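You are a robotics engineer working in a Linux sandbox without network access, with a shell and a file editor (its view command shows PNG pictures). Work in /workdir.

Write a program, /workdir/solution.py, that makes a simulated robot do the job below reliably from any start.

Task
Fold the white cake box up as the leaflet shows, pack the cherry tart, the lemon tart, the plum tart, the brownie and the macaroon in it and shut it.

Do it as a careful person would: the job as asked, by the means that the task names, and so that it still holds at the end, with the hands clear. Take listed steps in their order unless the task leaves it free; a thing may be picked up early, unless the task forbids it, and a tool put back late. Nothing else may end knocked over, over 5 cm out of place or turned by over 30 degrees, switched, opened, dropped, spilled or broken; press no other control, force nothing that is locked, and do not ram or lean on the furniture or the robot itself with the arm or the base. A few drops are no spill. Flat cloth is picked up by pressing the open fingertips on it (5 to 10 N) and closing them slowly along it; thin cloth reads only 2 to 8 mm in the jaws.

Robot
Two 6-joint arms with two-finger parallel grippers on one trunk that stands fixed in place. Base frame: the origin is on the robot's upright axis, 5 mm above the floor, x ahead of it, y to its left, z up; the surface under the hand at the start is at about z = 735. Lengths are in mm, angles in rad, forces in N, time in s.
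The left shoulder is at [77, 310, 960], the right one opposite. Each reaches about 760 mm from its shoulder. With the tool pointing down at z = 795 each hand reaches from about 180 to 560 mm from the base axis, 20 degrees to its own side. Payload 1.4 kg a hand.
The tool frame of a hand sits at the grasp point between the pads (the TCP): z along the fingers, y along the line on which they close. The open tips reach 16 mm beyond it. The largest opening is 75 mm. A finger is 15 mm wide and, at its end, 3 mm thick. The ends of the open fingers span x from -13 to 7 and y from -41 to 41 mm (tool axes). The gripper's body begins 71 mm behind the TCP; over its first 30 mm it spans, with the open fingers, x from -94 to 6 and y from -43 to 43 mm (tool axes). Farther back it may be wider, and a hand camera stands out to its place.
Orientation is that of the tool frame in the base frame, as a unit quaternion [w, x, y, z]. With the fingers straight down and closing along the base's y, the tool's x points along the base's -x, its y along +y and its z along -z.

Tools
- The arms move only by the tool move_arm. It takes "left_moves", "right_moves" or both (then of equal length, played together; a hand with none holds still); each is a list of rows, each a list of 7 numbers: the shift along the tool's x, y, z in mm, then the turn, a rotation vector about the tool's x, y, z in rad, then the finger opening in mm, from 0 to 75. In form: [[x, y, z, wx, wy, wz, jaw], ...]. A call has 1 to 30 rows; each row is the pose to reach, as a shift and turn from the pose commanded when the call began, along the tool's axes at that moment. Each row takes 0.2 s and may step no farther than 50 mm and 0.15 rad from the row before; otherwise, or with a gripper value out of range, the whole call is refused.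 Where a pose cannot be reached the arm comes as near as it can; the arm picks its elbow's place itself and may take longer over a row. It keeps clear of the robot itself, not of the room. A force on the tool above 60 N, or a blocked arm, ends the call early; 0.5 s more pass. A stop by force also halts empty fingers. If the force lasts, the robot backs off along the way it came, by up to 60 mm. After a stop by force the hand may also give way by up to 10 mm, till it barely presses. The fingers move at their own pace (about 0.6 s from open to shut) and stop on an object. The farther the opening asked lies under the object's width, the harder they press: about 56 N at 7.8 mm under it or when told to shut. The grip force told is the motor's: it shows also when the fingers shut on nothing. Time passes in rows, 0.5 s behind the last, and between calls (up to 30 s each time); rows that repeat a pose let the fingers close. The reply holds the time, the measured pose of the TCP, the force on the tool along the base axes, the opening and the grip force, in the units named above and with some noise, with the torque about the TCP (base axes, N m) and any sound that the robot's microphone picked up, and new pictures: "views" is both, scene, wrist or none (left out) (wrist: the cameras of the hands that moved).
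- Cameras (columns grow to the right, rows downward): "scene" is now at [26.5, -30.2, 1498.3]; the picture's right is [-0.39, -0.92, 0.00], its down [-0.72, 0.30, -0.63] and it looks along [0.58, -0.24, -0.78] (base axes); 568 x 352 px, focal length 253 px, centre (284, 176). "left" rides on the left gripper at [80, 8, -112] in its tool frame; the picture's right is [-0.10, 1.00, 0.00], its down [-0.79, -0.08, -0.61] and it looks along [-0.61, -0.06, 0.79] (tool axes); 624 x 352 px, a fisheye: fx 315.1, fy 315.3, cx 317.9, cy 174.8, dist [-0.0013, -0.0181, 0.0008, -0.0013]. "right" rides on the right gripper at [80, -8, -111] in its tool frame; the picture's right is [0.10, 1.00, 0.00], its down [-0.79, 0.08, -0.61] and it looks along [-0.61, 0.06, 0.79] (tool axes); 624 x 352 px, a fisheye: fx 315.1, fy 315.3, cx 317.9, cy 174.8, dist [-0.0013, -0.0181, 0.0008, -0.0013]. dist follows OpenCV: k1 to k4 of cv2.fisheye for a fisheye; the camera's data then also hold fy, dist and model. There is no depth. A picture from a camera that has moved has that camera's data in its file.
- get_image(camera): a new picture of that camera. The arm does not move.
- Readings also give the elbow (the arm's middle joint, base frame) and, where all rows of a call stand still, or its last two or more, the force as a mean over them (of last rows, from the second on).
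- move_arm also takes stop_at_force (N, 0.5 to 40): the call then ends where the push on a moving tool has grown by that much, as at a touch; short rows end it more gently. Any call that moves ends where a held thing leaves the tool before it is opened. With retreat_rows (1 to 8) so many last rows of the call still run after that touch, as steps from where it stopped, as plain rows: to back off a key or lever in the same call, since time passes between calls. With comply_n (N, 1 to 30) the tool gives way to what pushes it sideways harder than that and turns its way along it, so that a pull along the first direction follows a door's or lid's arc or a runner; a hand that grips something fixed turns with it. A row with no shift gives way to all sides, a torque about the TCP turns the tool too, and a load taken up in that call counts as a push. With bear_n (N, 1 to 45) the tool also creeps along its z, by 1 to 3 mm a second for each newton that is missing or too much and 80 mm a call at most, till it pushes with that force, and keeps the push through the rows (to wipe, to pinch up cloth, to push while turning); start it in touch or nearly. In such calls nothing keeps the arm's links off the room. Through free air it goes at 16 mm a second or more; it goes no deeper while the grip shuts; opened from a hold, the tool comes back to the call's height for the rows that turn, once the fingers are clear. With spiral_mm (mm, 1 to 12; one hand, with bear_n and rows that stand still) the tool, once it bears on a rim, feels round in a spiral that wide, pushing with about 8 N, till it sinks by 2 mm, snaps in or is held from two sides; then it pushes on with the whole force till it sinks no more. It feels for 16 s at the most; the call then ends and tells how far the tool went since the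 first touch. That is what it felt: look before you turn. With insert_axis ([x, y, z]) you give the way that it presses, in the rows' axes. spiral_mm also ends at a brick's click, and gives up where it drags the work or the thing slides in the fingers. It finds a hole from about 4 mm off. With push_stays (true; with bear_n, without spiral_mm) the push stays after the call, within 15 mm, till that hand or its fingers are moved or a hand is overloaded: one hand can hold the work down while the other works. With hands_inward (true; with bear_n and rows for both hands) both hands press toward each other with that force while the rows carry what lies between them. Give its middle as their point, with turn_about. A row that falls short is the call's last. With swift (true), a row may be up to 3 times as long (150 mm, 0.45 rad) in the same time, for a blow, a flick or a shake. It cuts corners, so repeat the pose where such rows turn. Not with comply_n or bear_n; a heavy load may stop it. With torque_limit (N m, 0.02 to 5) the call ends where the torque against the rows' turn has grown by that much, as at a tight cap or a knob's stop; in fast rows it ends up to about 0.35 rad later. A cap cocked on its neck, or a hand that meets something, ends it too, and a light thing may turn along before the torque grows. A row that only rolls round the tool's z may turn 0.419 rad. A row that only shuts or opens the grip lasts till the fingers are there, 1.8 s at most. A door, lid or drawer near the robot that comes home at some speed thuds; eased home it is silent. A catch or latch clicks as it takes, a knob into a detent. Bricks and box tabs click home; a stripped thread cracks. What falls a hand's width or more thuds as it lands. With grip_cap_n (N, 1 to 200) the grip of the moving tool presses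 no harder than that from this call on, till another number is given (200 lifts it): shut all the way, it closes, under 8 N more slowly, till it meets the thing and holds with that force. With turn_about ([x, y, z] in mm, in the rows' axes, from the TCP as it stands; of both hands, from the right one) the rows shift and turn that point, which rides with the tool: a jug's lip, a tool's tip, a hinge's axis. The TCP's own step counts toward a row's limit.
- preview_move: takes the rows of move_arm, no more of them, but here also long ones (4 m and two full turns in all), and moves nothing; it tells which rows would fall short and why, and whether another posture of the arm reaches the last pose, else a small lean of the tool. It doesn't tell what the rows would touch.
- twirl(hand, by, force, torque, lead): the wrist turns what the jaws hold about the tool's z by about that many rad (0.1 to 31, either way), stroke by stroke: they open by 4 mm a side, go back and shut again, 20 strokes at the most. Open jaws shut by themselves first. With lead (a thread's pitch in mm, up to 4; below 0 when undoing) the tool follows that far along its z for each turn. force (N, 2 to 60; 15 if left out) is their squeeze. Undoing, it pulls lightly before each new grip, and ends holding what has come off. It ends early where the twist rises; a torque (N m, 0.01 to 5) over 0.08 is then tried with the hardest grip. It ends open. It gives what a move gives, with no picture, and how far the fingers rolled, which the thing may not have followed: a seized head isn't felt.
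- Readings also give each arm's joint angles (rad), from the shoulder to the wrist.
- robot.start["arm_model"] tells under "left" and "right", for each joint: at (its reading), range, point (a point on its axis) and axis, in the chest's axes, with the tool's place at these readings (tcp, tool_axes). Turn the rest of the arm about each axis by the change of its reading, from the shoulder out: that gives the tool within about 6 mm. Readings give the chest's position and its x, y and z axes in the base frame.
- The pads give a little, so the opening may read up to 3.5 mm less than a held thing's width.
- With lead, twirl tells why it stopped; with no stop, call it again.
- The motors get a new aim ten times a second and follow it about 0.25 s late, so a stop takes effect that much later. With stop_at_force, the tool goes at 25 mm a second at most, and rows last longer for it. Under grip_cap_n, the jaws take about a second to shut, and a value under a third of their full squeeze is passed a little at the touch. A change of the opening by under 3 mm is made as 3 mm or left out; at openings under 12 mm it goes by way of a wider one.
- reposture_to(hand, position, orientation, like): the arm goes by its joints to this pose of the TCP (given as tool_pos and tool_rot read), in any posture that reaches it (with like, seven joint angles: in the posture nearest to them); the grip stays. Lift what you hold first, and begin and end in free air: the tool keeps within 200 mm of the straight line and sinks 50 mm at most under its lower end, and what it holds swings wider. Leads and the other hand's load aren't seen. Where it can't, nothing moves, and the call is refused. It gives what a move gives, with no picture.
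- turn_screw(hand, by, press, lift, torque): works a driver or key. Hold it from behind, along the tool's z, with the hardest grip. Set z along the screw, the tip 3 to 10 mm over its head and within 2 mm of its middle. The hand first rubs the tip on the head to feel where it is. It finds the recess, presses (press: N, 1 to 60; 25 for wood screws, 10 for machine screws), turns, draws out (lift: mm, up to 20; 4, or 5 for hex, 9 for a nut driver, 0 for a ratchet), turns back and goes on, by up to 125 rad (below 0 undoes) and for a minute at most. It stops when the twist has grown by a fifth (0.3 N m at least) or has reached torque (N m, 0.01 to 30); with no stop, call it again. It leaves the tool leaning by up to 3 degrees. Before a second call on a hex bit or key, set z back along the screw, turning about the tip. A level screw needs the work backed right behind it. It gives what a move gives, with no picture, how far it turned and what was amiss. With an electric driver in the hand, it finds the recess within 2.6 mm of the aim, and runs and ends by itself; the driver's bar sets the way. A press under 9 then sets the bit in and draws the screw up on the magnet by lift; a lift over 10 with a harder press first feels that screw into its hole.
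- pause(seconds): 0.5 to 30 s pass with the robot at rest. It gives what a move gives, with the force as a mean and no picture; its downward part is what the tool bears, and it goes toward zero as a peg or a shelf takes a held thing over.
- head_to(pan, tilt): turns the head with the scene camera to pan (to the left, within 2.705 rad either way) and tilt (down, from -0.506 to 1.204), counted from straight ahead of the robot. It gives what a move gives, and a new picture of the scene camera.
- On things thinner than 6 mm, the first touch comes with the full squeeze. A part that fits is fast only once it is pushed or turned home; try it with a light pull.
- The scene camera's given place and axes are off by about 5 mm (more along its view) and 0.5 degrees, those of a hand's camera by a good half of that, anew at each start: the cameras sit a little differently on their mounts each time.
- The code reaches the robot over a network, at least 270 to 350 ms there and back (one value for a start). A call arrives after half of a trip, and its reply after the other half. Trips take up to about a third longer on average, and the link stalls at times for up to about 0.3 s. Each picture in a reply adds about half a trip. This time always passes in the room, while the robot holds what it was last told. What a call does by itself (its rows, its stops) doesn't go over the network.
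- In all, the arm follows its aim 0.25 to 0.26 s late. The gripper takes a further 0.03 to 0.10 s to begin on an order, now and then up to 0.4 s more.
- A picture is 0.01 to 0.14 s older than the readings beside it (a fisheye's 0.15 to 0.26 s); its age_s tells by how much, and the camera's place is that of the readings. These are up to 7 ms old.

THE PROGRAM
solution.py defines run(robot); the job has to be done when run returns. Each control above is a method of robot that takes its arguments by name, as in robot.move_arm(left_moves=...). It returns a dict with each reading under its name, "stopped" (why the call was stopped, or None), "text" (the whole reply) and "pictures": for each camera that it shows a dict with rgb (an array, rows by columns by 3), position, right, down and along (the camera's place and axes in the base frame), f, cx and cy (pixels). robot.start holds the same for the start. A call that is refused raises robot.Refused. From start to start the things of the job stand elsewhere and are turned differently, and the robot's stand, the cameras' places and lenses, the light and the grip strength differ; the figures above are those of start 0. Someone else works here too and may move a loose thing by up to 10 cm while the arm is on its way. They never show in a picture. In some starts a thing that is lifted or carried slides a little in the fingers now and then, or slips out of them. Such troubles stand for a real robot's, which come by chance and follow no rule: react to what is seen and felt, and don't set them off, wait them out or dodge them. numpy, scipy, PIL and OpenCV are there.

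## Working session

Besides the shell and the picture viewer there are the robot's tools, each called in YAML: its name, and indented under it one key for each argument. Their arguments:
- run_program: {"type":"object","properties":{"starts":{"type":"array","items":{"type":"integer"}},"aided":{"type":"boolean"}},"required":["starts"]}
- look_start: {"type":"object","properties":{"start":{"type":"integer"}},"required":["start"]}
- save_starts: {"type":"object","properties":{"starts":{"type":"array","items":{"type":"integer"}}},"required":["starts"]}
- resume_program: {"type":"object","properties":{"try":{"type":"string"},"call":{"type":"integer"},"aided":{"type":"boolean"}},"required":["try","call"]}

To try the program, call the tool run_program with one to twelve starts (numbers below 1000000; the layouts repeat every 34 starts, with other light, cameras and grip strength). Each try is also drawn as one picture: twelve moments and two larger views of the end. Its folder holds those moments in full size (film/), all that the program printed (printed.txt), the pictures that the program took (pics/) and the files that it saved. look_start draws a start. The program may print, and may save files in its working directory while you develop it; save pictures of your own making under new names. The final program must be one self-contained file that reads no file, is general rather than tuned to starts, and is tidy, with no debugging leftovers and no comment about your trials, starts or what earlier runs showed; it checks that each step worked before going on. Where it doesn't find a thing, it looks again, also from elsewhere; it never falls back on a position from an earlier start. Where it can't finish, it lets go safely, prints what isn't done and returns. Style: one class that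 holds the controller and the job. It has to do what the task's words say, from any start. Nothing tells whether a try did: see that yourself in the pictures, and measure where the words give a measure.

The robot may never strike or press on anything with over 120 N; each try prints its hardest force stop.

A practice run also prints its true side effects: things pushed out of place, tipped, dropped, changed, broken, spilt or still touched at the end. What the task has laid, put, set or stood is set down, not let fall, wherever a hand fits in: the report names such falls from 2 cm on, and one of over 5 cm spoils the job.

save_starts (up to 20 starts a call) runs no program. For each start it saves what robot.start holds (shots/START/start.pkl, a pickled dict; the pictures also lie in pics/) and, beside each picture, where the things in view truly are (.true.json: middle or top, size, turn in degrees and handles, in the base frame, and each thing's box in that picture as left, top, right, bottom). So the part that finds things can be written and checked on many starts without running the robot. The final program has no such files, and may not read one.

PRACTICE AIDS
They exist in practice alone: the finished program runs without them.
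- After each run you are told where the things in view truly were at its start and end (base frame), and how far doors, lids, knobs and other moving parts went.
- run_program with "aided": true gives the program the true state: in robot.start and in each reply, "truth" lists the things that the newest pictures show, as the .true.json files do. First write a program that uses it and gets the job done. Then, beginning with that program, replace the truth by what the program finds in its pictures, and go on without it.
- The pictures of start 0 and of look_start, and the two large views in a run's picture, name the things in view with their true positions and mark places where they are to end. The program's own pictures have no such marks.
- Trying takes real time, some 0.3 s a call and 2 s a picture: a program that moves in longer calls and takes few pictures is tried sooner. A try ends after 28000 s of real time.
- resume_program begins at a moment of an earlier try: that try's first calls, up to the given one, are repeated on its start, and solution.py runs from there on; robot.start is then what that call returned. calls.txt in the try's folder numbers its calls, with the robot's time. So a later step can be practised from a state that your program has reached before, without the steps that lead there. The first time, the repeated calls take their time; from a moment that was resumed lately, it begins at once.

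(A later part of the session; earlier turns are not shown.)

```bash
cd /workdir && head -30 runs/008_start20/printed.txt; ls runs/008_start20/pics | head -60
```

```text
   fit [337.  340.5] box [417.  -49.  745.5] -174.0
   fit [366.7 371.3] box [416.9 -48.9 745.5] -174.2
   fit [248.8 257.8] box [417.  -49.  745.5] -174.3
  3 press: goal [-30. -55. -22.] is [-28.7 -54.9   6.2] F [ 5.3 -5.5 13. ]  box[419, -51, 747] y-174 t0
   fit [123.9 124.8] box [414.7 -46.9 745.5] -175.0
LEAN 45 8
  6 in: goal [129.5  30.   -1. ] is [132.5  27.7   3.5] F [3.5 2.6 6.8]  box[424, -54, 747] y-172 t0
  7 arc12: goal [129.8  30.    8.5] is [130.4  29.4   9.9] F [ 0.1  1.8 -2.2]  box[429, -56, 747] y-170 t0
  8 arc25: goal [128.4  30.   17.3] is [128.3  31.6  16.9] F [-0.4 -1.2 -4.2]  box[429, -56, 747] y-170 t0
  9 arc45: goal [122.7  30.   29. ] is [122.   29.8  29.5] F [ 0.8 -1.1 -2. ]  box[429, -56, 747] y-170 t0
 10 off: goal [160.  30.  25.] is [160.5  30.8  24.5] F [-0.8 -0.7  1.2]  box[429, -56, 747] y-170 t0
   fit [ 91.2 146.8] box [417.3 -50.5 745.5] -174.6
LEAN 45 16
 12 in: goal [121.5  30.   -1. ] is [122.8  29.    3.7] F [4.  1.7 6. ]  box[437, -60, 747] y-167 t0
 13 arc12: goal [123.   30.    8.5] is [122.1  29.8   9. ] F [-1.1 -0.6 -3.1]  box[440, -61, 747] y-166 t0
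 14 arc25: goal [123.2  30.   17.3] is [124.   30.7  16.9] F [ 0.2  1.8 -1.4]  box[440, -61, 747] y-166 t0
 15 arc45: goal [119.8  30.   29. ] is [118.8  27.8  30. ] F [0.4 3.  0. ]  box[440, -61, 747] y-166 t0
 16 off: goal [160.  30.  25.] is [161.7  30.4  24.1] F [-0.6 -1.4 -1.5]  box[440, -61, 747] y-166 t0
   fit [ 19.9 125.1] box [417.9 -50.6 745.5] -174.4
LEAN 25 8
 18 in: goal [129.5  30.   -1. ] is [147.2  32.8   1.8] F [ 8.1  2.3 10. ]  box[440, -61, 747] y-166 t0
 19 arc12: goal [129.8  30.    8.5] is [130.   29.2   8.2] F [-0.5 -1.6 -2.5]  box[440, -61, 747] y-166 t0
 20 arc25: goal [128.4  30.   17.3] is [128.4  28.8  17.8] F [-2.1 -3.2 -2. ]  box[440, -61, 747] y-166 t0
 21 arc45: goal [122.7  30.   29. ] is [123.2  29.6  29.2] F [-1.4 -4.7 -2.8]  box[441, -61, 747] y-166 t0
 22 off: goal [160.  30.  25.] is [161.4  30.3  23.9] F [ 0.8  0.  -1. ]  box[441, -61, 747] y-166 t0
   fit [ 26.9 123. ] box [418.7 -50.6 745.5] -174.0
LEAN 25 16
 24 in: goal [121.5  30.   -1. ] is [139.1  32.1   1. ] F [7.2 1.1 8.9]  box[441, -61, 747] y-166 t0
 25 arc12: goal [123.   30.    8.5] is [125.8  30.6   7.2] F [-1.  -0.5 -2.7]  box[441, -61, 747] y-166 t0
 26 arc25: goal [123.2  30.   17.3] is [123.2  30.5  18.3] F [ 0.5  1.3 -2. ]  box[441, -61, 747] y-166 t0
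000_left.json
000_left.png
000_right.json
000_right.png
000_scene.json
000_scene.png
001_right.json
001_right.png
002_left.json
002_left.png
007_right.json
007_right.png
008_right.json
008_right.png
010_right.json
010_right.png
011_right.json
011_right.png
012_right.json
012_right.png
013_right.json
013_right.png
015_right.json
015_right.png
016_right.json
016_right.png
018_right.json
018_right.png
019_right.json
019_right.png
020_right.json
020_right.png
021_right.json
021_right.png
023_right.json
023_right.png
024_right.json
024_right.png
026_right.json
026_right.png
027_right.json
027_right.png
028_right.json
028_right.png
029_right.json
029_right.png
031_right.json
031_right.png
032_right.json
032_right.png
034_right.json
034_right.png
035_right.json
035_right.png
036_right.json
036_right.png
037_right.json
037_right.png
039_right.json
039_right.png
```

View /workdir/runs/008_start20/film.png

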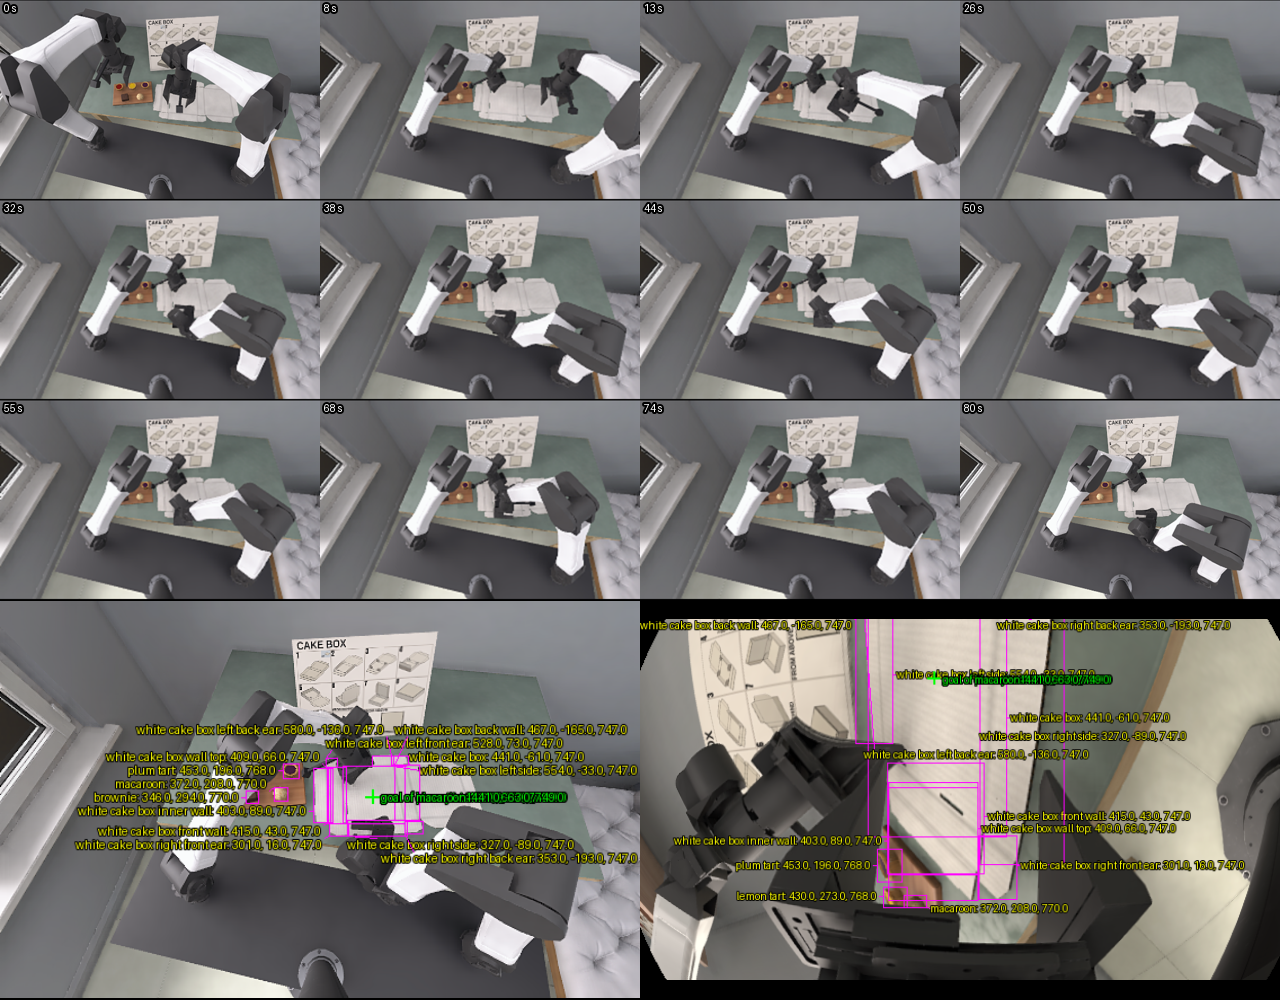

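```bash
cd /workdir && python3 - <<'E'
import re
p='dev/p1_arm.py'; s=open(p).read()
s=s.replace("def move(self, speed=150., hold=0, views=None, **waypoints):","def move(self, speed=150., hold=0, views=None, grip=None, **waypoints):")
s=s.replace("""            arguments = {'views': views} if views and last == count else {}
""","""            arguments = {'views': views} if views and last == count else {}
            if grip:
                arguments['grip_cap_n'] = grip
""")
open(p,'w').write(s)
E
cat > dev/exp.py <<'E'
def run(robot):
    s=Dev(robot)
    try: exp(s)
    except Exception as e:
        import traceback; traceback.print_exc(file=__import__('sys').stdout)
    s.save()
def mv(s,**k):
    try: return s.move(**k)
    except Trouble as e: print('   trouble',e)
def exp(s):
    s.truth_init()
    s.see(s.robot.start,only=['right'])
    r=s.move(right=[(s.at((100,200,150),0),75)],hold=2,views='wrist'); s.see(r)
    r=s.move(right=[(s.at((100,60,120),60),75)],hold=2,views='wrist'); s.see(r)
    def span(A,B,dz,v=0):
        A=np.array(A,float);B=np.array(B,float); m=(A+B)/2; d=B-A
        return s.at((m[0],v,m[1]+dz),90,(-np.degrees(np.arctan2(d[1],d[0])),0))
    def tell(tag):
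        w=s.reading['right_gripper_width']; M=inverse(s.box())@s.tool('right')
        a,b=sorted([apply(M,(0.5,k*w/2,16)) for k in(1,-1)],key=lambda p:p[0])
        print(f"{s.ncall:3d} {tag}: in",a,'out',b,f"w {w:.1f} g {s.reading['right_grasp_force']:.1f} F",s.box()[:3,:3].T@s.reading['right_ft_force'],s.tangles(),s.tbox())
    for a,cap,press in ((22,6,14),(10,10,20),(22,3,14)):
        print('TRY',a,cap,press)
        A=(96.5-a,3); w=a+41+5
        r=s.move(right=[(span(A,(A[0]+w,0),25),w)],hold=2,views='wrist',grip=200); s.truth_angles(); s.loosen(3,1); s.see(r)
        mv(s,right=[(span(A,(A[0]+w,0),-press),w)],speed=40,views='wrist'); tell('press')
        mv(s,right=[(span(A,(137.5,0),-press),0)],hold=6,views='wrist',grip=cap); tell('squeeze')
        for phi in (8,16,30,45,60):
            t=np.radians(phi)
            mv(s,right=[(span(A,(96.5+41*np.cos(t),41*np.sin(t)),-press),0)],speed=25,views='wrist'); tell(f'phi{phi}')
            if s.reading['right_gripper_width']<20: break
        mv(s,right=[(s.goal['right'],70)],hold=3,views='wrist',grip=200); tell('open')
        mv(s,right=[(nudged(s.goal['right'],np.array([0,0,70,0,0,0.])),70)],hold=3,views='wrist'); tell('up')
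        s.call('pause',seconds=5); mv(s,right=[(s.goal['right'],70)],views='wrist'); tell('later')
        if s.truth['sideR']['now']>5: break
E
dev/mk.sh && python3 dev/fake.py 20 | tail -20
```

```text
  6 phi8: in [105.9   0.   -9.5] out [105.9   0.   -9.5] w 0.0 g 0.0 F [ 0.2  0.1 -0.4]  box[417, -49, 747] y-174 t0
  7 open: in [ 70.9   0.1 -11. ] out [140.8   0.   -8. ] w 70.0 g 0.0 F [ 0.2  0.1 -0.4]  box[417, -49, 747] y-174 t0
  8 up: in [70.9  0.  58.8] out [140.8  -0.   61.9] w 70.0 g 0.0 F [ 0.2  0.1 -0.4]  box[417, -49, 747] y-174 t0
 10 later: in [70.9  0.  58.8] out [140.8  -0.   61.9] w 70.0 g 0.0 F [ 0.2  0.1 -0.4]  box[417, -49, 747] y-174 t0
TRY 10 10 20
   fit [0. 0.] box [417.  -49.  745.5] -174.0
 12 press: in [ 86.7   0.1 -17. ] out [142.6   0.1 -20. ] w 56.0 g 0.0 F [ 0.2  0.1 -0.4]  box[417, -49, 747] y-174 t0
 13 squeeze: in [112.   -0.  -17.7] out [112.   -0.  -17.7] w 0.0 g 0.0 F [ 0.2  0.1 -0.4]  box[417, -49, 747] y-174 t0
 14 phi8: in [111.8   0.  -15.6] out [111.8   0.  -15.6] w 0.0 g 0.0 F [ 0.2  0.1 -0.4]  box[417, -49, 747] y-174 t0
 15 open: in [ 76.9   0.  -17.5] out [146.8   0.  -13.8] w 70.0 g 0.0 F [ 0.2  0.1 -0.4]  box[417, -49, 747] y-174 t0
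 16 up: in [76.8  0.  52.5] out [146.8   0.   56.2] w 70.0 g 0.0 F [ 0.2  0.1 -0.4]  box[417, -49, 747] y-174 t0
 18 later: in [76.8  0.  52.5] out [146.8   0.   56.2] w 70.0 g 0.0 F [ 0.2  0.1 -0.4]  box[417, -49, 747] y-174 t0
TRY 22 3 14
   fit [0. 0.] box [417.  -49.  745.5] -174.0
 20 press: in [ 74.7   0.1 -11. ] out [142.6   0.1 -14. ] w 68.0 g 0.0 F [ 0.2  0.1 -0.4]  box[417, -49, 747] y-174 t0
 21 squeeze: in [106.1  -0.3 -12.5] out [106.1  -0.3 -12.5] w 0.0 g 0.0 F [ 0.2  0.1 -0.4]  box[417, -49, 747] y-174 t0
 22 phi8: in [105.9   0.   -9.5] out [105.9   0.   -9.5] w 0.0 g 0.0 F [ 0.2  0.1 -0.4]  box[417, -49, 747] y-174 t0
 23 open: in [ 70.9   0.1 -11. ] out [140.8   0.   -8. ] w 70.0 g 0.0 F [ 0.2  0.1 -0.4]  box[417, -49, 747] y-174 t0
 24 up: in [70.9  0.  58.8] out [140.8  -0.   61.9] w 70.0 g 0.0 F [ 0.2  0.1 -0.4]  box[417, -49, 747] y-174 t0
 26 later: in [70.9  0.  58.8] out [140.8  -0.   61.9] w 70.0 g 0.0 F [ 0.2  0.1 -0.4]  box[417, -49, 747] y-174 t0
```

run_program:
  starts: [20]
  aided: true

```text
start 20: the program ran to its end; ended at 74 s after 29 calls; force stops 0; side effects: none; picture: runs/009_start20/film.png
truly, at the start (base frame, mm): white cake box middle [417.0, -49.0, 747.0], turned -174.0 degrees; cherry tart middle [408.0, 350.0, 768.0], turned 107.0 degrees; white cake box inside top [418.0, -50.0, 749.0], turned -174.0 degrees; lemon tart middle [430.0, 273.0, 768.0], turned 144.0 degrees; plum tart middle [453.0, 196.0, 768.0], turned -179.0 degrees; brownie middle [346.0, 294.0, 770.0], turned 115.0 degrees; macaroon middle [372.0, 208.0, 770.0], turned 107.0 degrees; white cake box right front ear middle [290.0, 47.0, 747.0], turned to 0.0 degrees (shut 90.0, open 0.0); white cake box right side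 middle [301.0, -61.0, 747.0], turned to 0.0 degrees (shut 90.0, open 0.0); white cake box front wall middle [406.0, 58.0, 747.0], turned to -0.0 degrees (shut 90.0, open 0.0); white cake box wall top middle [404.0, 82.0, 747.0], turned to -0.0 degrees (shut 90.0, open 0.0); white cake box right back ear middle [312.0, -167.0, 747.0], turned to 0.0 degrees (shut 90.0, open 0.0); cooling board middle [395.0, 262.0, 752.0], turned -163.0 degrees; white cake box inner wall middle [401.0, 105.0, 747.0], turned to 0.0 degrees (shut 90.0, open 0.0); white cake box back wall middle [429.0, -155.0, 747.0], turned to -0.0 degrees (shut 90.0, open 0.0); white cake box left front ear middle [522.0, 72.0, 747.0], turned to 0.0 degrees (shut 90.0, open 0.0)
truly, at the end (base frame, mm): white cake box middle [447.0, -47.0, 747.0], turned -177.0 degrees; cherry tart middle [408.0, 350.0, 768.0], turned 107.0 degrees; white cake box inside top [447.0, -49.0, 749.0], turned -177.0 degrees; lemon tart middle [430.0, 273.0, 768.0], turned 144.0 degrees; plum tart middle [453.0, 196.0, 768.0], turned -179.0 degrees; brownie middle [346.0, 294.0, 770.0], turned 115.0 degrees; macaroon middle [372.0, 208.0, 770.0], turned 107.0 degrees; white cake box right side middle [330.0, -54.0, 747.0], turned to 0.7 degrees (shut 90.0, open 0.0); white cake box right front ear middle [325.0, 55.0, 747.0], turned to 0.0 degrees (shut 90.0, open 0.0); white cake box right back ear middle [336.0, -160.0, 747.0], turned to 0.1 degrees (shut 90.0, open 0.0); white cake box front wall middle [442.0, 60.0, 747.0], turned to 0.0 degrees (shut 90.0, open 0.0); white cake box back wall middle [453.0, -155.0, 747.0], turned to -0.0 degrees (shut 90.0, open 0.0); white cake box wall top middle [440.0, 84.0,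 747.0], turned to 0.0 degrees (shut 90.0, open 0.0); white cake box inner wall middle [439.0, 107.0, 747.0], turned to 0.0 degrees (shut 90.0, open 0.0); white cake box right lid wing middle [351.0, -265.0, 747.0], turned to 0.0 degrees (shut 90.0, open 0.0); white cake box left side middle [564.0, -41.0, 747.0], turned to 0.0 degrees (shut 90.0, open 0.0)
truly, parts that move: white cake box right front ear turns from 90 (shut) to 0 (open) degrees: 0 at the start, 0 to 0 on the way, 0 at the end; white cake box right side turns from 90 (shut) to 0 (open) degrees: 0 at the start, 0 to 6.3 on the way, 0.7 at the end; white cake box front wall turns from 90 (shut) to 0 (open) degrees: -0 at the start, -0 to -0 on the way, 0 at the end; white cake box wall top turns from 90 (shut) to 0 (open) degrees: -0 at the start, -0 to -0 on the way, 0 at the end; white cake box right back ear turns from 90 (shut) to 0 (open) degrees: 0 at the start, 0 to 0.1 on the way, 0.1 at the end; white cake box inner wall turns from 90 (shut) to 0 (open) degrees: 0 at the start, 0 to 0 on the way, 0 at the end; white cake box back wall turns from 90 (shut) to 0 (open) degrees: -0 at the start, -0 to -0 on the way, -0 at the end; white cake box left front ear turns from 90 (shut) to 0 (open) degrees: 0 at the start, 0 to 0 on the way, 0 at the end
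.1 F [ 2.   3.9 11.8]  box[417, -49, 747] y-174 t0
  5 squeeze: in [86.6  0.7  3.8] out [127.1   0.6   1.7] w 40.6 g 0.9 F [ 0.7 -1.7  9.8]  box[426, -47, 747] y-174 t0
  6 phi8: in [92.3 -0.2  3.4] out [112.8  -0.2   4.1] w 20.5 g 0.0 F [2.7 0.6 4.4]  box[427, -46, 747] y-174 t0
  7 phi16: in [97.7 -1.2  3.6] out [97.7 -1.2  3.6] w 0.0 g 3.3 F [4.3 2.9 7.2]  box[424, -45, 747] y-174 t0
  8 open: in [87.7  0.7  3.6] out [155.8  -0.1  16.4] w 69.3 g 0.0 F [ 2.4 -1.2 10.3]  box[430, -46, 747] y-175 t0
  9 up: in [71.7  0.1 57.1] out [141.    0.2  66.9] w 70.0 g 0.1 F [ 1.6  1.3 -0.4]  box[433, -47, 747] y-175 t0
 11 later: in [70.2 -0.9 57.7] out [139.6  -1.1  66.9] w 70.0 g 0.1 F [-2.2 -1.2 -0.4]  box[433, -47, 747] y-175 t0
TRY 10 10 20
   fit [160.3 161.3] box [424.3 -41.1 745.5] -175.1
 13 press: in [88.9  0.5  2.8] out [144.6   0.9   0.1] w 55.8 g 0.0 F [ 3.6  0.4 11.2]  box[434, -47, 747] y-175 t0
 14 squeeze: in [94.5 -0.2  3. ] out [133.4   0.    0.7] w 38.9 g 8.1 F [ 3.9  0.4 11.5]  box[434, -46, 747] y-175 t0
 15 phi8: in [94.7 -0.   2.4] out [133.5   0.1   4.3] w 38.9 g 7.5 F [ 5.1  2.4 10.5] sideR=6 box[434, -46, 747] y-175 t0
 16 phi16: in [98.4 -1.4  2.6] out [119.9  -1.4   6.2] w 21.8 g 0.1 F [5.  3.  9.7]  box[432, -46, 747] y-175 t0
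 17 phi30: in [104.   -1.    3.9] out [104.7  -1.    4.1] w 0.7 g 0.1 F [2.1 2.5 5. ]  box[428, -45, 747] y-175 t0
 18 open: in [99.4  1.7  2.7] out [161.7   0.1  32.4] w 69.0 g 0.1 F [ 2.  -1.5 10.7]  box[428, -45, 747] y-175 t0
 19 up: in [77.5 -0.  47.2] out [142.4  -0.1  72.4] w 69.6 g 0.0 F [-1.7 -0.6 -1. ]  box[439, -47, 747] y-176 t0
 21 later: in [77.8  1.4 47.8] out [142.7   1.1  72.9] w 69.6 g 0.1 F [-0.3  1.   0.8]  box[439, -47, 747] y-176 t0
TRY 22 3 14
   fit [156.9 157.9] box [430.8 -40.  745.5] -176.3
 23 press: in [76.4  1.7  3.2] out [143.7   1.3   0.4] w 67.3 g 1.7 F [5.  4.1 9. ]  box[438, -47, 747] y-176 t0
 24 squeeze: in [82.4 -0.2  3.3] out [131.8  -0.4   0.9] w 49.5 g 2.1 F [1.3 0.3 7. ]  box[442, -46, 747] y-176 t0
 25 phi8: in [90.  -2.4  3.2] out [105.2  -2.4   3.5] w 15.2 g 0.2 F [2.7 4.6 6.8] sideR=1 box[438, -46, 747] y-176 t0
 26 open: in [80.3 -0.9  3.3] out [149.8  -1.1   8. ] w 69.6 g 0.0 F [4.3 0.3 8. ] sideR=1 box[446, -47, 747] y-177 t0
 27 up: in [70.9  0.3 57.6] out [140.8   0.   60.7] w 70.0 g 0.0 F [-1.5 -0.7 -0.5] sideR=1 box[447, -47, 747] y-177 t0
 29 later: in [72.1  0.6 57.9] out [142.    0.6  61.2] w 70.0 g 0.0 F [-1.1 -0.3 -1.2] sideR=1 box[447, -47, 747] y-177 t0
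```

```bash
cd /workdir && head -8 runs/009_start20/printed.txt; cat runs/009_start20/calls.txt | cut -c1-150 | head -32; ls runs/009_start20/pics/*.png; cat dev/mont.py
```

```text
   fit [337.  340.5] box [417.  -49.  745.5] -174.0
   fit [364.6 370.7] box [416.9 -48.9 745.5] -174.3
   fit [180.8 184.5] box [416.8 -48.9 745.5] -174.3
TRY 22 6 14
   fit [163.5 168.4] box [412.9 -44.5 745.5] -174.5
  4 press: in [74.8  1.7  4.1] out [142.7   1.8   0.8] w 68.0 g 0.1 F [ 2.   3.9 11.8]  box[417, -49, 747] y-174 t0
  5 squeeze: in [86.6  0.7  3.8] out [127.1   0.6   1.7] w 40.6 g 0.9 F [ 0.7 -1.7  9.8]  box[426, -47, 747] y-174 t0
  6 phi8: in [92.3 -0.2  3.4] out [112.8  -0.2   4.1] w 20.5 g 0.0 F [2.7 0.6 4.4]  box[427, -46, 747] y-174 t0
1 3.2 s move_arm
2 6.8 s move_arm
3 9.4 s move_arm
4 11.4 s move_arm
5 13.9 s move_arm
6 16.0 s move_arm
7 17.8 s move_arm
8 19.5 s move_arm
9 21.7 s move_arm
10 27.7 s pause
11 28.7 s move_arm
12 30.4 s move_arm
13 32.7 s move_arm
14 35.0 s move_arm
15 36.6 s move_arm
16 38.8 s move_arm
17 40.8 s move_arm
18 42.5 s move_arm
19 44.7 s move_arm
20 50.7 s pause
21 51.7 s move_arm
22 54.1 s move_arm
23 56.6 s move_arm
24 59.0 s move_arm
25 62.6 s move_arm
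26 64.3 s move_arm
27 66.5 s move_arm
28 72.5 s pause
29 73.5 s move_arm
runs/009_start20/pics/000_left.png
runs/009_start20/pics/000_right.png
runs/009_start20/pics/000_scene.png
runs/009_start20/pics/001_right.png
runs/009_start20/pics/002_right.png
runs/009_start20/pics/004_right.png
runs/009_start20/pics/005_right.png
runs/009_start20/pics/006_right.png
runs/009_start20/pics/008_right.png
runs/009_start20/pics/009_right.png
runs/009_start20/pics/010_right.png
runs/009_start20/pics/012_right.png
runs/009_start20/pics/015_right.png
runs/009_start20/pics/016_right.png
runs/009_start20/pics/017_right.png
runs/009_start20/pics/019_right.png
runs/009_start20/pics/020_right.png
runs/009_start20/pics/021_right.png
runs/009_start20/pics/023_right.png
runs/009_start20/pics/024_right.png
runs/009_start20/pics/025_right.png
runs/009_start20/pics/029_right.png
runs/009_start20/pics/030_right.png
runs/009_start20/pics/031_right.png
runs/009_start20/pics/033_right.png
runs/009_start20/pics/034_right.png
runs/009_start20/pics/036_right.png
runs/009_start20/pics/037_right.png
runs/009_start20/pics/040_right.png
import sys,glob
from PIL import Image,ImageDraw
def mont(files,out,cols=3,scale=1.0):
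    ims=[Image.open(f).convert('RGB') for f in files]
    w=int(max(i.width for i in ims)*scale);h=int(max(i.height for i in ims)*scale)
    W=Image.new('RGB',(w*min(cols,len(ims)),h*((len(ims)+cols-1)//cols)))
    for k,(im,f) in enumerate(zip(ims,files)):
        im=im.resize((int(im.width*scale),int(im.height*scale)),Image.LANCZOS)
        ImageDraw.Draw(im).text((3,3),f.split('/')[-1],fill=(255,255,0))
        W.paste(im,(w*(k%cols),h*(k//cols)))
    W.save(out)
if __name__=='__main__':
    mont(sys.argv[4:],sys.argv[1],int(sys.argv[2]),float(sys.argv[3]))
```

```bash
cd /workdir && rm -f /tmp/*.png; python3 - <<'E'
from PIL import Image
fs=['005','006','008','019','020','021','023']
W=Image.new('RGB',(1280,4*320))
for k,f in enumerate(fs):
    im=Image.open(f'runs/009_start20/pics/{f}_right.png').crop((220,80,420,180)).resize((640,320),Image.BICUBIC)
    W.paste(im,(640*(k%2),320*(k//2)))
W.save('/tmp/a.png')
E
```

```text
(no output)
```

View /tmp/a.png

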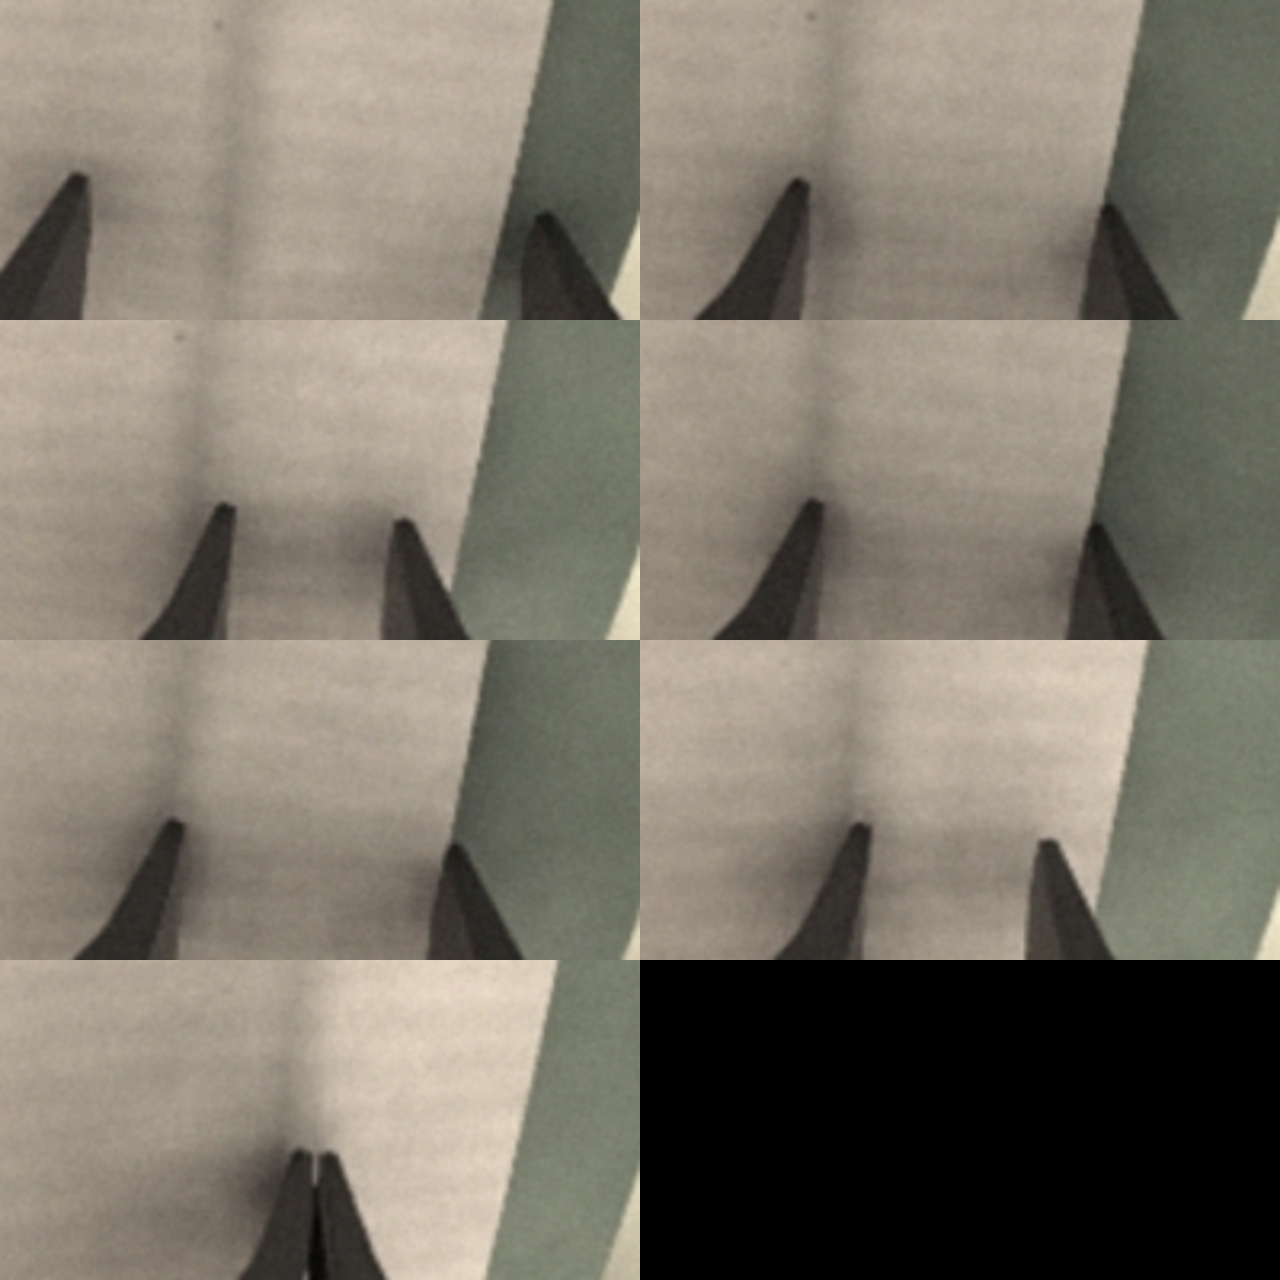

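```bash
cd /workdir && python3 - <<'E'
import pickle,numpy as np
np.set_printoptions(precision=1,suppress=True,linewidth=200)
L=pickle.load(open('runs/008_start20/log.pkl','rb'))
for i,(n,r,e) in enumerate(L[:18]):
    b=[t for t in r.get('truth',[]) if t['name']=='white cake box']
    print(i,np.array(r.get('left_tool_pos',0)),np.array(r.get('left_ft_force',0)),np.array(r.get('right_ft_force',0)),b[0]['centre'] if b else '',b[0]['yaw'] if b else '')
print(L[5][1]['text'])
print(L[5][1]['truth'][:3])
L=pickle.load(open('runs/009_start20/log.pkl','rb'))
print(L[15][1]['text'])
print([t for t in L[15][1]['truth'] if 'side' in t['name']])
E
```

```text
0 [ 298.8  258.  1002.8] [-1.2  0.9  0.5] [-0.2 -0.1 -0.4] [417.0, -49.0, 747.0] -174.0
1 [ 298.8  258.1 1002.8] [-0.6 -0.7  0.7] [-0.4 -0.1  0.5] [417.0, -49.0, 747.0] -174.0
2 [441.5  15.5 784.6] [-0.8  0.8  0.3] [1.  0.1 0.9] [417.0, -49.0, 747.0] -174.0
3 [444.3  13.8 763.5] [-5.8  4.9 13. ] [-0.3 -0.3  0.9] [419.0, -51.0, 747.0] -174.0
4 [444.2  13.6 763.5] [-5.3  4.4 12.1] [-0.4 -0.6  0.7] [419.0, -51.0, 747.0] -174.0
5 [444.3  13.5 763.5] [-5.5  4.6 12.9] [-0.7 -1.   0.4] [419.0, -51.0, 747.0] -174.0
6 [447.   12.  763.8] [-5.   3.6 11. ] [-3.3 -2.9  6.8] [424.0, -54.0, 747.0] -172.0
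7 [449.7   9.8 763.5] [-4.6  3.5 11.4] [ 0.1 -1.8 -2.2] [429.0, -56.0, 747.0] -170.0
8 [449.8   9.8 763.5] [-4.9  4.6 10.7] [ 0.3  1.2 -4.2] [429.0, -56.0, 747.0] -170.0
9 [449.8   9.8 763.5] [-5.7  4.1 12.2] [-0.9  1.  -2. ] [429.0, -56.0, 747.0] -170.0
10 [449.8   9.8 763.5] [-5.2  4.4 12.2] [0.7 0.8 1.2] [429.0, -56.0, 747.0] -170.0
11 [449.8   9.8 763.5] [-5.7  4.3 12.2] [-0.4 -1.2  1.2] [429.0, -56.0, 747.0] -170.0
12 [453.3   7.6 763.6] [-4.9  3.6 10.8] [-3.8 -2.1  6. ] [437.0, -60.0, 747.0] -167.0
13 [455.1   6.4 763.4] [-4.8  3.6 11.2] [ 1.   0.7 -3.1] [440.0, -61.0, 747.0] -166.0
14 [455.1   6.4 763.4] [-5.   4.5 11.2] [ 0.  -1.8 -1.4] [440.0, -61.0, 747.0] -166.0
15 [455.1   6.4 763.4] [-3.9  3.3 11.6] [-0.1 -3.   0. ] [440.0, -61.0, 747.0] -166.0
16 [455.1   6.4 763.4] [-4.   4.1 11.6] [ 0.5  1.5 -1.5] [440.0, -61.0, 747.0] -166.0
17 [455.1   6.4 763.4] [-5.6  4.  10.6] [-0.4 -1.9 -0.1] [440.0, -61.0, 747.0] -166.0
t: 16.9
left_tool_pos: [444.3, 13.5, 763.5]
left_tool_rot: [0.128, 0.527, 0.823, -0.168]
left_ft_force: [-5.5, 4.6, 12.9]
left_moment: [0.07, 0.11, -0.04]
left_gripper_width: 0.0
left_grasp_force: 33.6
left_joint angles: [0.569, 0.915, 0.0, 1.382, 0.578, 1.236, -0.524]
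left_elbow: [253.1, 175.9, 1120.9]
right_tool_pos: [284.0, -86.8, 813.9]
right_tool_rot: [-0.303, 0.68, -0.615, 0.261]
right_ft_force: [-0.7, -1.0, 0.4]
right_moment: [0.02, 0.0, -0.01]
right_gripper_width: 74.9
right_grasp_force: 0.0
right_joint angles: [1.185, 0.309, 0.0, 2.546, -0.197, 2.265, -0.663]
right_elbow: [98.0, -206.9, 1212.1]
right joints allow a turn about the tool's z of: [0.524, -0.349]
chest position: [-0.0, 0.1, 960.0]
chest axes: [[1.0, 0.0, 0.0002], [0.0, 1.0, -0.0001], [-0.0002, 0.0001, 1.0]]
head pan, tilt: [0.201, 1.087]
[{'name': 'white cake box', 'centre': [419.0, -51.0, 747.0], 'size': [193.0, 173.0, 3.0], 'yaw': -174.0, 'tilt': 0, 'foot_top_z': [746.0, 749.0]}, {'name': 'cherry tart', 'centre': [408.0, 350.0, 768.0], 'size': [46.0, 46.0, 22.0], 'yaw': 107.0, 'tilt': 0, 'foot_top_z': [758.0, 779.0]}, {'name': 'white cake box inside', 'top': [419.0, -53.0, 749.0], 'size': [166.0, 136.0], 'yaw': -174.0}]
t: 36.6
left_tool_pos: [298.8, 258.1, 1002.8]
left_tool_rot: [0.0, 0.0, 1.0, 0.002]
left_ft_force: [0.1, -0.1, 0.2]
left_moment: [0.01, 0.0, -0.01]
left_gripper_width: 74.9
left_grasp_force: 0.1
left_joint angles: [0.148, 0.056, 0.0, 1.679, 1.408, 1.574, 0.148]
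left_elbow: [94.0, 295.0, 1223.9]
right_tool_pos: [314.9, -39.0, 767.5]
right_tool_rot: [-0.001, 0.747, -0.665, 0.001]
right_ft_force: [-4.9, -2.8, 10.5]
right_moment: [0.05, -0.24, 0.01]
right_gripper_width: 38.9
right_grasp_force: 7.5
right_joint angles: [0.885, 0.71, 0.0, 1.749, 0.681, 1.573, -0.801]
right_elbow: [182.1, -151.0, 1159.9]
right joints allow a turn about the tool's z of: [2.967, -1.222]
chest position: [0.1, 0.0, 960.0]
chest axes: [[1.0, 0.0, 0.0002], [0.0, 1.0, 0.0], [-0.0002, 0.0, 1.0]]
head pan, tilt: [0.201, 1.087]
[{'name': 'white cake box inside', 'top': [434.0, -48.0, 749.0], 'size': [166.0, 136.0], 'yaw': -175.0}, {'name': 'white cake box right side', 'centre': [317.0, -57.0, 749.0], 'moves': 'turns', 'axis': [-0.09, 1.0, 0.0], 'pivot': [338.0, -55.0, 747.0], 'now': 6.3, 'shut_open': [90.0, 0.0]}, {'name': 'white cake box left side', 'centre': [550.0, -35.0, 747.0], 'moves': 'turns', 'axis': [0.09, -1.0, 0.0], 'pivot': [530.0, -37.0, 747.0], 'now': 0.0, 'shut_open': [90.0, 0.0]}]
```

```bash
cd /workdir && cat dev/cam.py; rm -f /tmp/*.png; python3 - <<'E'
import sys; sys.path.insert(0,'dev')
from lib import *
import pickle
from PIL import Image
def topview(n):
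    st=pickle.load(open(f'shots/{n}/start.pkl','rb')); import json
    T=[t for c in('scene','left','right') for t in json.load(open(f'shots/{n}/pics/000_{c}.true.json'))['things']]
    b=[t for t in T if t['name']=='white cake box'][0]
    p=st['pictures']['scene']; z=b['centre'][2]-1.5
    X,Y=np.meshgrid(np.arange(900,50,-4.),np.arange(650,-800,-4.),indexing='ij')
    P=np.stack([X,Y,X*0+z],-1); C=pose(np.transpose([p['right'],p['down'],p['along']]),p['position'])
    im=sample(p['rgb'],project(p,apply(inverse(C),P))).copy()
    B=pose(about(UP,b['yaw']),b['centre'])
    for k,v in PANELS.items():
        q=apply(B,np.c_[np.array(v[3]),np.zeros(len(v[3]))]); cv2.polylines(im,[np.c_[(650-q[:,1])/4,(900-q[:,0])/4].astype(np.int32)],True,(255,0,255),1)
    for y in(300,-300): cv2.circle(im,(int((650-y)/4),int((900-60)/4)),120,(0,255,255),1)
    cv2.putText(im,str(n),(5,15),0,.6,(255,255,0),2)
    return im
ims=[topview(n) for n in range(34)]
for part in (0,1):
    I=ims[part*20:part*20+20]; I+= [I[0]*0]*(-len(I)%4)
    Image.fromarray(np.vstack([np.hstack(I[i:i+4]) for i in range(0,len(I),4)])).save(f'/tmp/t{part}.png')
E
```

```text
import numpy as np, json, cv2
from PIL import Image
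def loadpic(path):
    d=json.load(open(path.replace('.png','.json'))); d={k:(np.array(v) if isinstance(v,list) else v) for k,v in d.items()}
    d['rgb']=np.array(Image.open(path).convert('RGB')); return d
def proj(c,P):
    P=np.asarray(P,float)-c['position']
    x,y,z=P@c['right'],P@c['down'],P@c['along']
    if c.get('model')=='fisheye':
        r=np.hypot(x,y)+1e-9; th=np.arctan2(r,z); k=c['dist']
        td=th*(1+k[0]*th**2+k[1]*th**4+k[2]*th**6+k[3]*th**8)
        return np.stack([c['cx']+c['f']*td*x/r,c['cy']+c['fy']*td*y/r],-1)
    return np.stack([c['cx']+c['f']*x/z,c['cy']+c['f']*y/z],-1)
def rect(c,o,ex,ey,xr,yr,s):
    X,Y=np.meshgrid(np.arange(xr[0],xr[1],s),np.arange(yr[0],yr[1],s))
    uv=proj(c,np.array(o)+X[...,None]*ex+Y[...,None]*ey).astype(np.float32)
    return cv2.remap(c['rgb'],uv[...,0],uv[...,1],cv2.INTER_CUBIC)
```

View /tmp/t0.png

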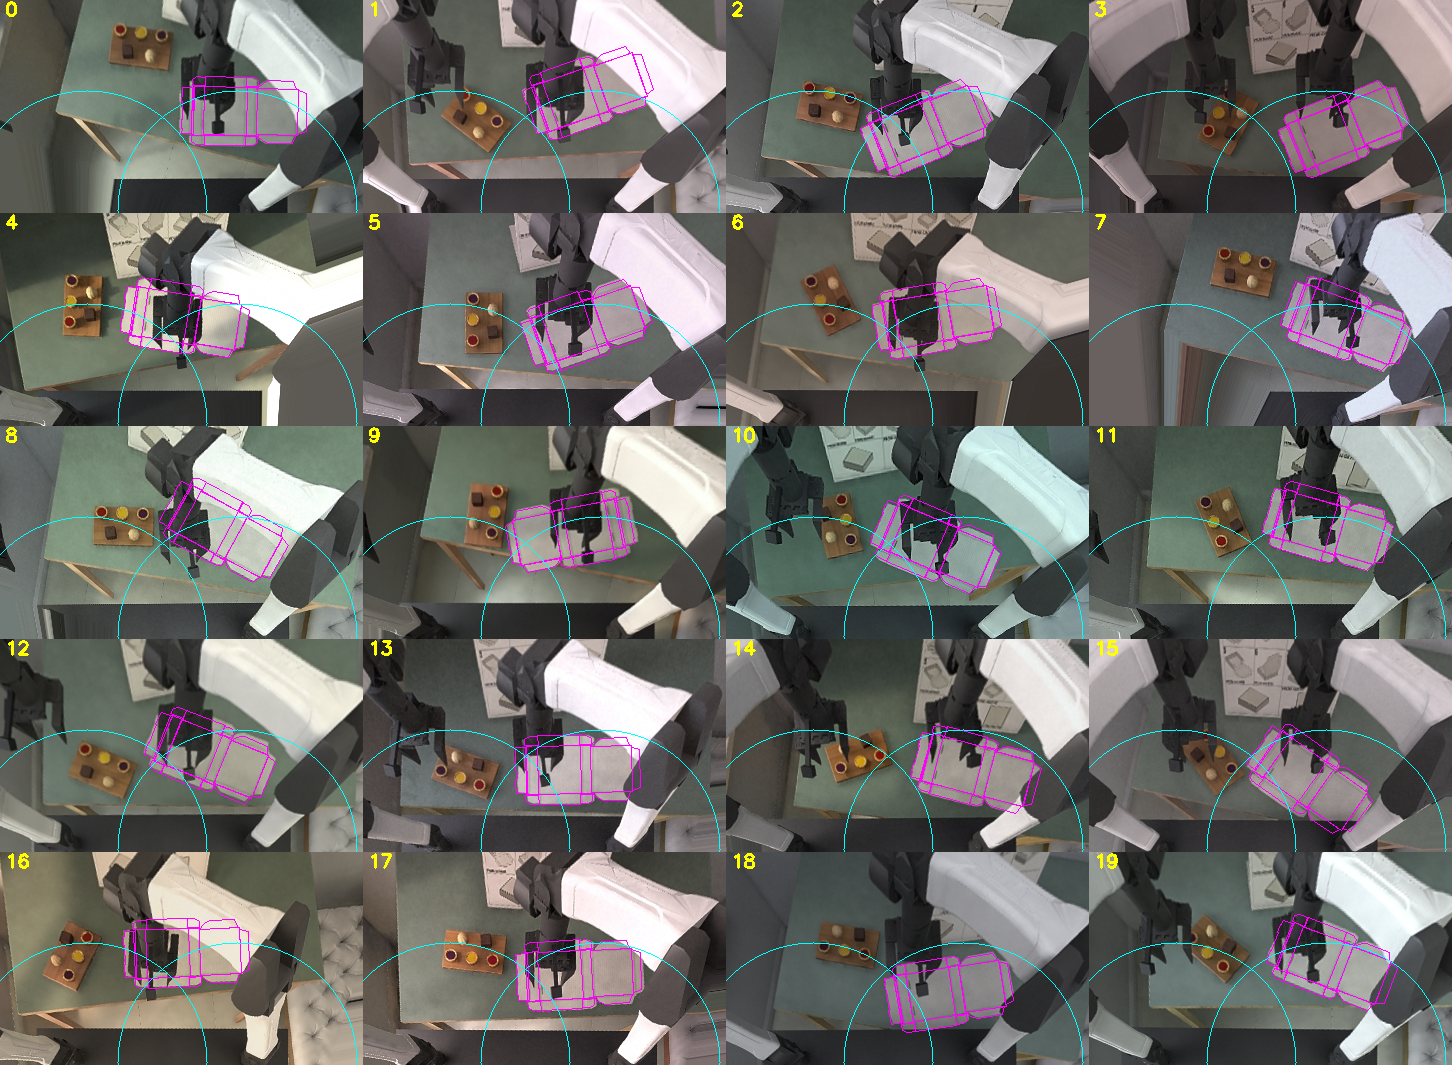

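View /tmp/t1.png

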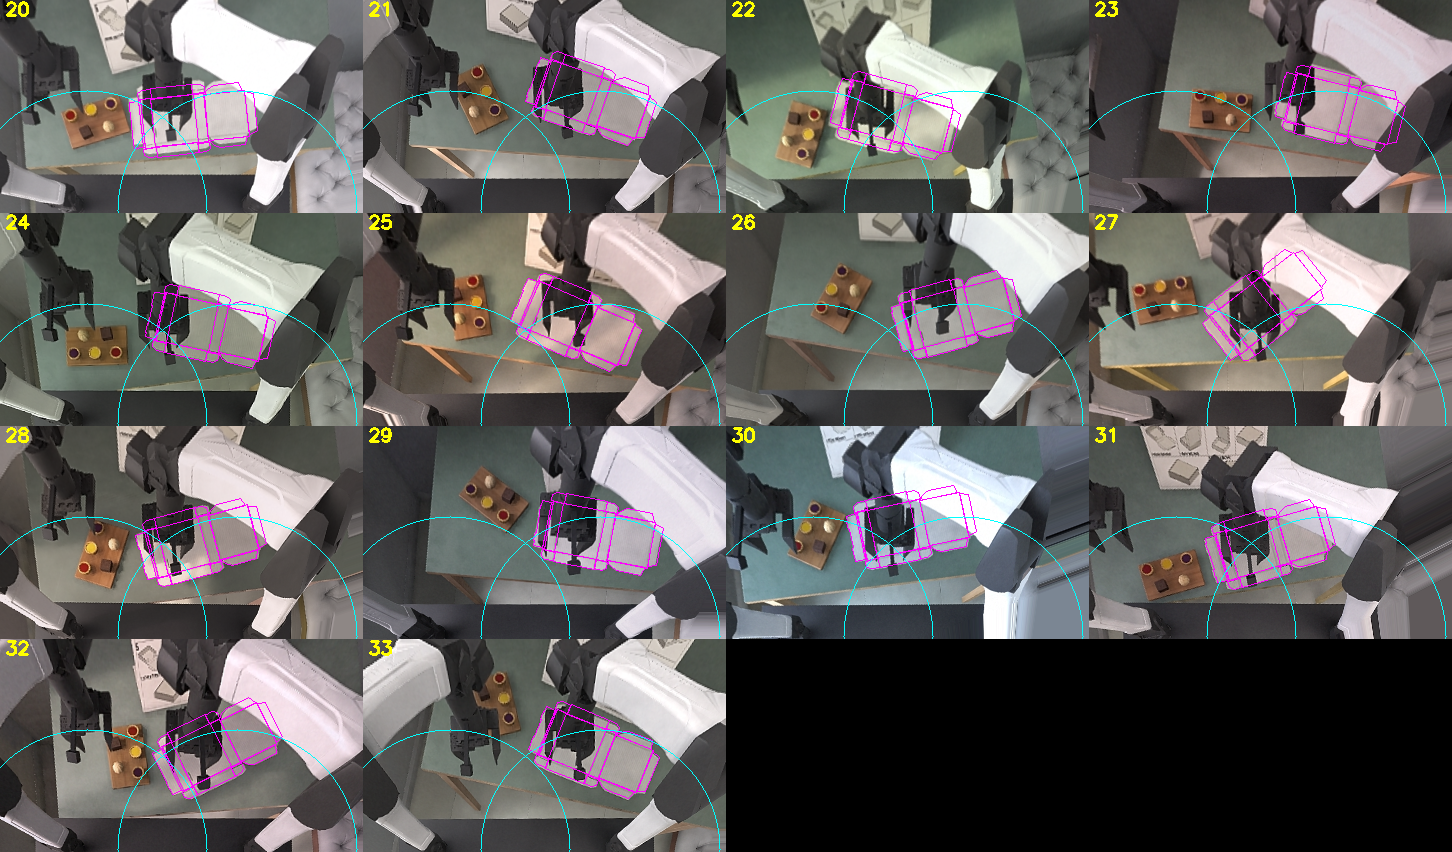

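```bash
cd /workdir && rm -f /tmp/*.png; cat > dev/an4.py <<'E'
import sys; sys.path.insert(0,'dev')
from lib import *
import pickle
def apex(pic,near,k=4,R=18):
    x0,y0=(np.round(near)-R).astype(int)
    g=pic['rgb'][y0:y0+2*R+6,x0:x0+2*R+1].astype(np.float32).mean(2)
    g=cv2.resize(g,None,fx=k,fy=k,interpolation=cv2.INTER_CUBIC)
    lo,hi=np.percentile(g[-3*k:],8),np.median(g[:R*k])
    n,lab=cv2.connectedComponents((g<(lo+hi)/2).astype(np.uint8))
    c=np.bincount(lab[-1],minlength=n); c[0]=0
    ys,xs=np.nonzero(lab==c.argmax())
    top=ys<=ys.min()+2*k
    return np.array([x0+(xs[top].mean()+.5)/k-.5,y0+(ys.min())/k-.5]),hi-lo,g
if __name__=='__main__':
  for h in HANDS:
    out=[];ims=[]
    for n in range(34):
        st=pickle.load(open(f'shots/{n}/start.pkl','rb')); p=st['pictures'][h]
        class R: start=st
        s=CakeBoxPacker(R); C=inverse(s.camera(h,p))@s.tool(h); w=st[h+'_gripper_width']
        row=[]
        for k in(-1,1):
            P=apply(C,(6.5,k*(w/2+1.25),16)); uv=project(p,P); a,con,g=apex(p,uv)
            d=rays(p,a)*np.linalg.norm(P)-P
            row+=[*d[:2],con]
        out.append(row)
    out=np.array(out); ok=(out[:,[2,5]].min(1)>25)&(np.abs(out[:,[0,1,3,4]]).max(1)<7)
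    print(h,ok.sum(),'mean',out[ok].mean(0),'sd',out[ok].std(0)); print(out[ok][:8])
    print('half sep',np.mean(out[ok,3]-out[ok,0])/2,np.std(out[ok,3]-out[ok,0])/2,'tilt',np.mean(out[ok,4]-out[ok,1]),np.std(out[ok,4]-out[ok,1]))
E
python3 dev/an4.py
```

```text
left 25 mean [-1.3 -0.4 51.8 -0.  -0.4 58.8] sd [ 1.9  1.5 15.   2.4  1.6 24. ]
[[-4.1 -2.2 30.9 -1.7 -2.7 35.8]
 [-2.2 -0.2 36.9 -3.4 -0.8 49.9]
 [-2.5  1.1 72.2  2.2  0.5 25.4]
 [-0.4 -1.4 63.1  3.8 -1.7 49.5]
 [-0.7  0.7 38.7 -2.3 -0.9 40.2]
 [ 0.2  1.8 43.7  2.   1.4 48.5]
 [-4.1  0.7 36.7 -1.2  0.6 25.5]
 [ 2.6 -1.  37.1  2.2 -0.8 50.2]]
half sep 0.6275940333207042 1.286115812253027 tilt 0.0366661115867074 1.632582460500975
right 30 mean [  1.1   0.4 134.4   1.4   0.5 100.1] sd [ 1.6  1.6 24.4  1.7  1.6 39.8]
[[  2.7   0.  120.4   2.4  -0.1  73.5]
 [ -0.7   0.2 128.4   0.5  -0.1  53.2]
 [ -1.1  -1.8 151.1  -1.8  -1.7 181.6]
 [  1.    0.6 157.2   1.8   0.5  79.1]
 [ -0.9   1.8 126.3  -0.4   2.3  68.7]
 [  2.9  -2.8 140.2   4.7  -2.2  64.6]
 [  5.6   1.5  72.    2.5   1.8  85.1]
 [  2.4  -0.5 137.    2.7   0.4 156.1]]
half sep 0.12510848593939794 0.7836236861222592 tilt 0.11359146219041279 0.3157114047982334
```

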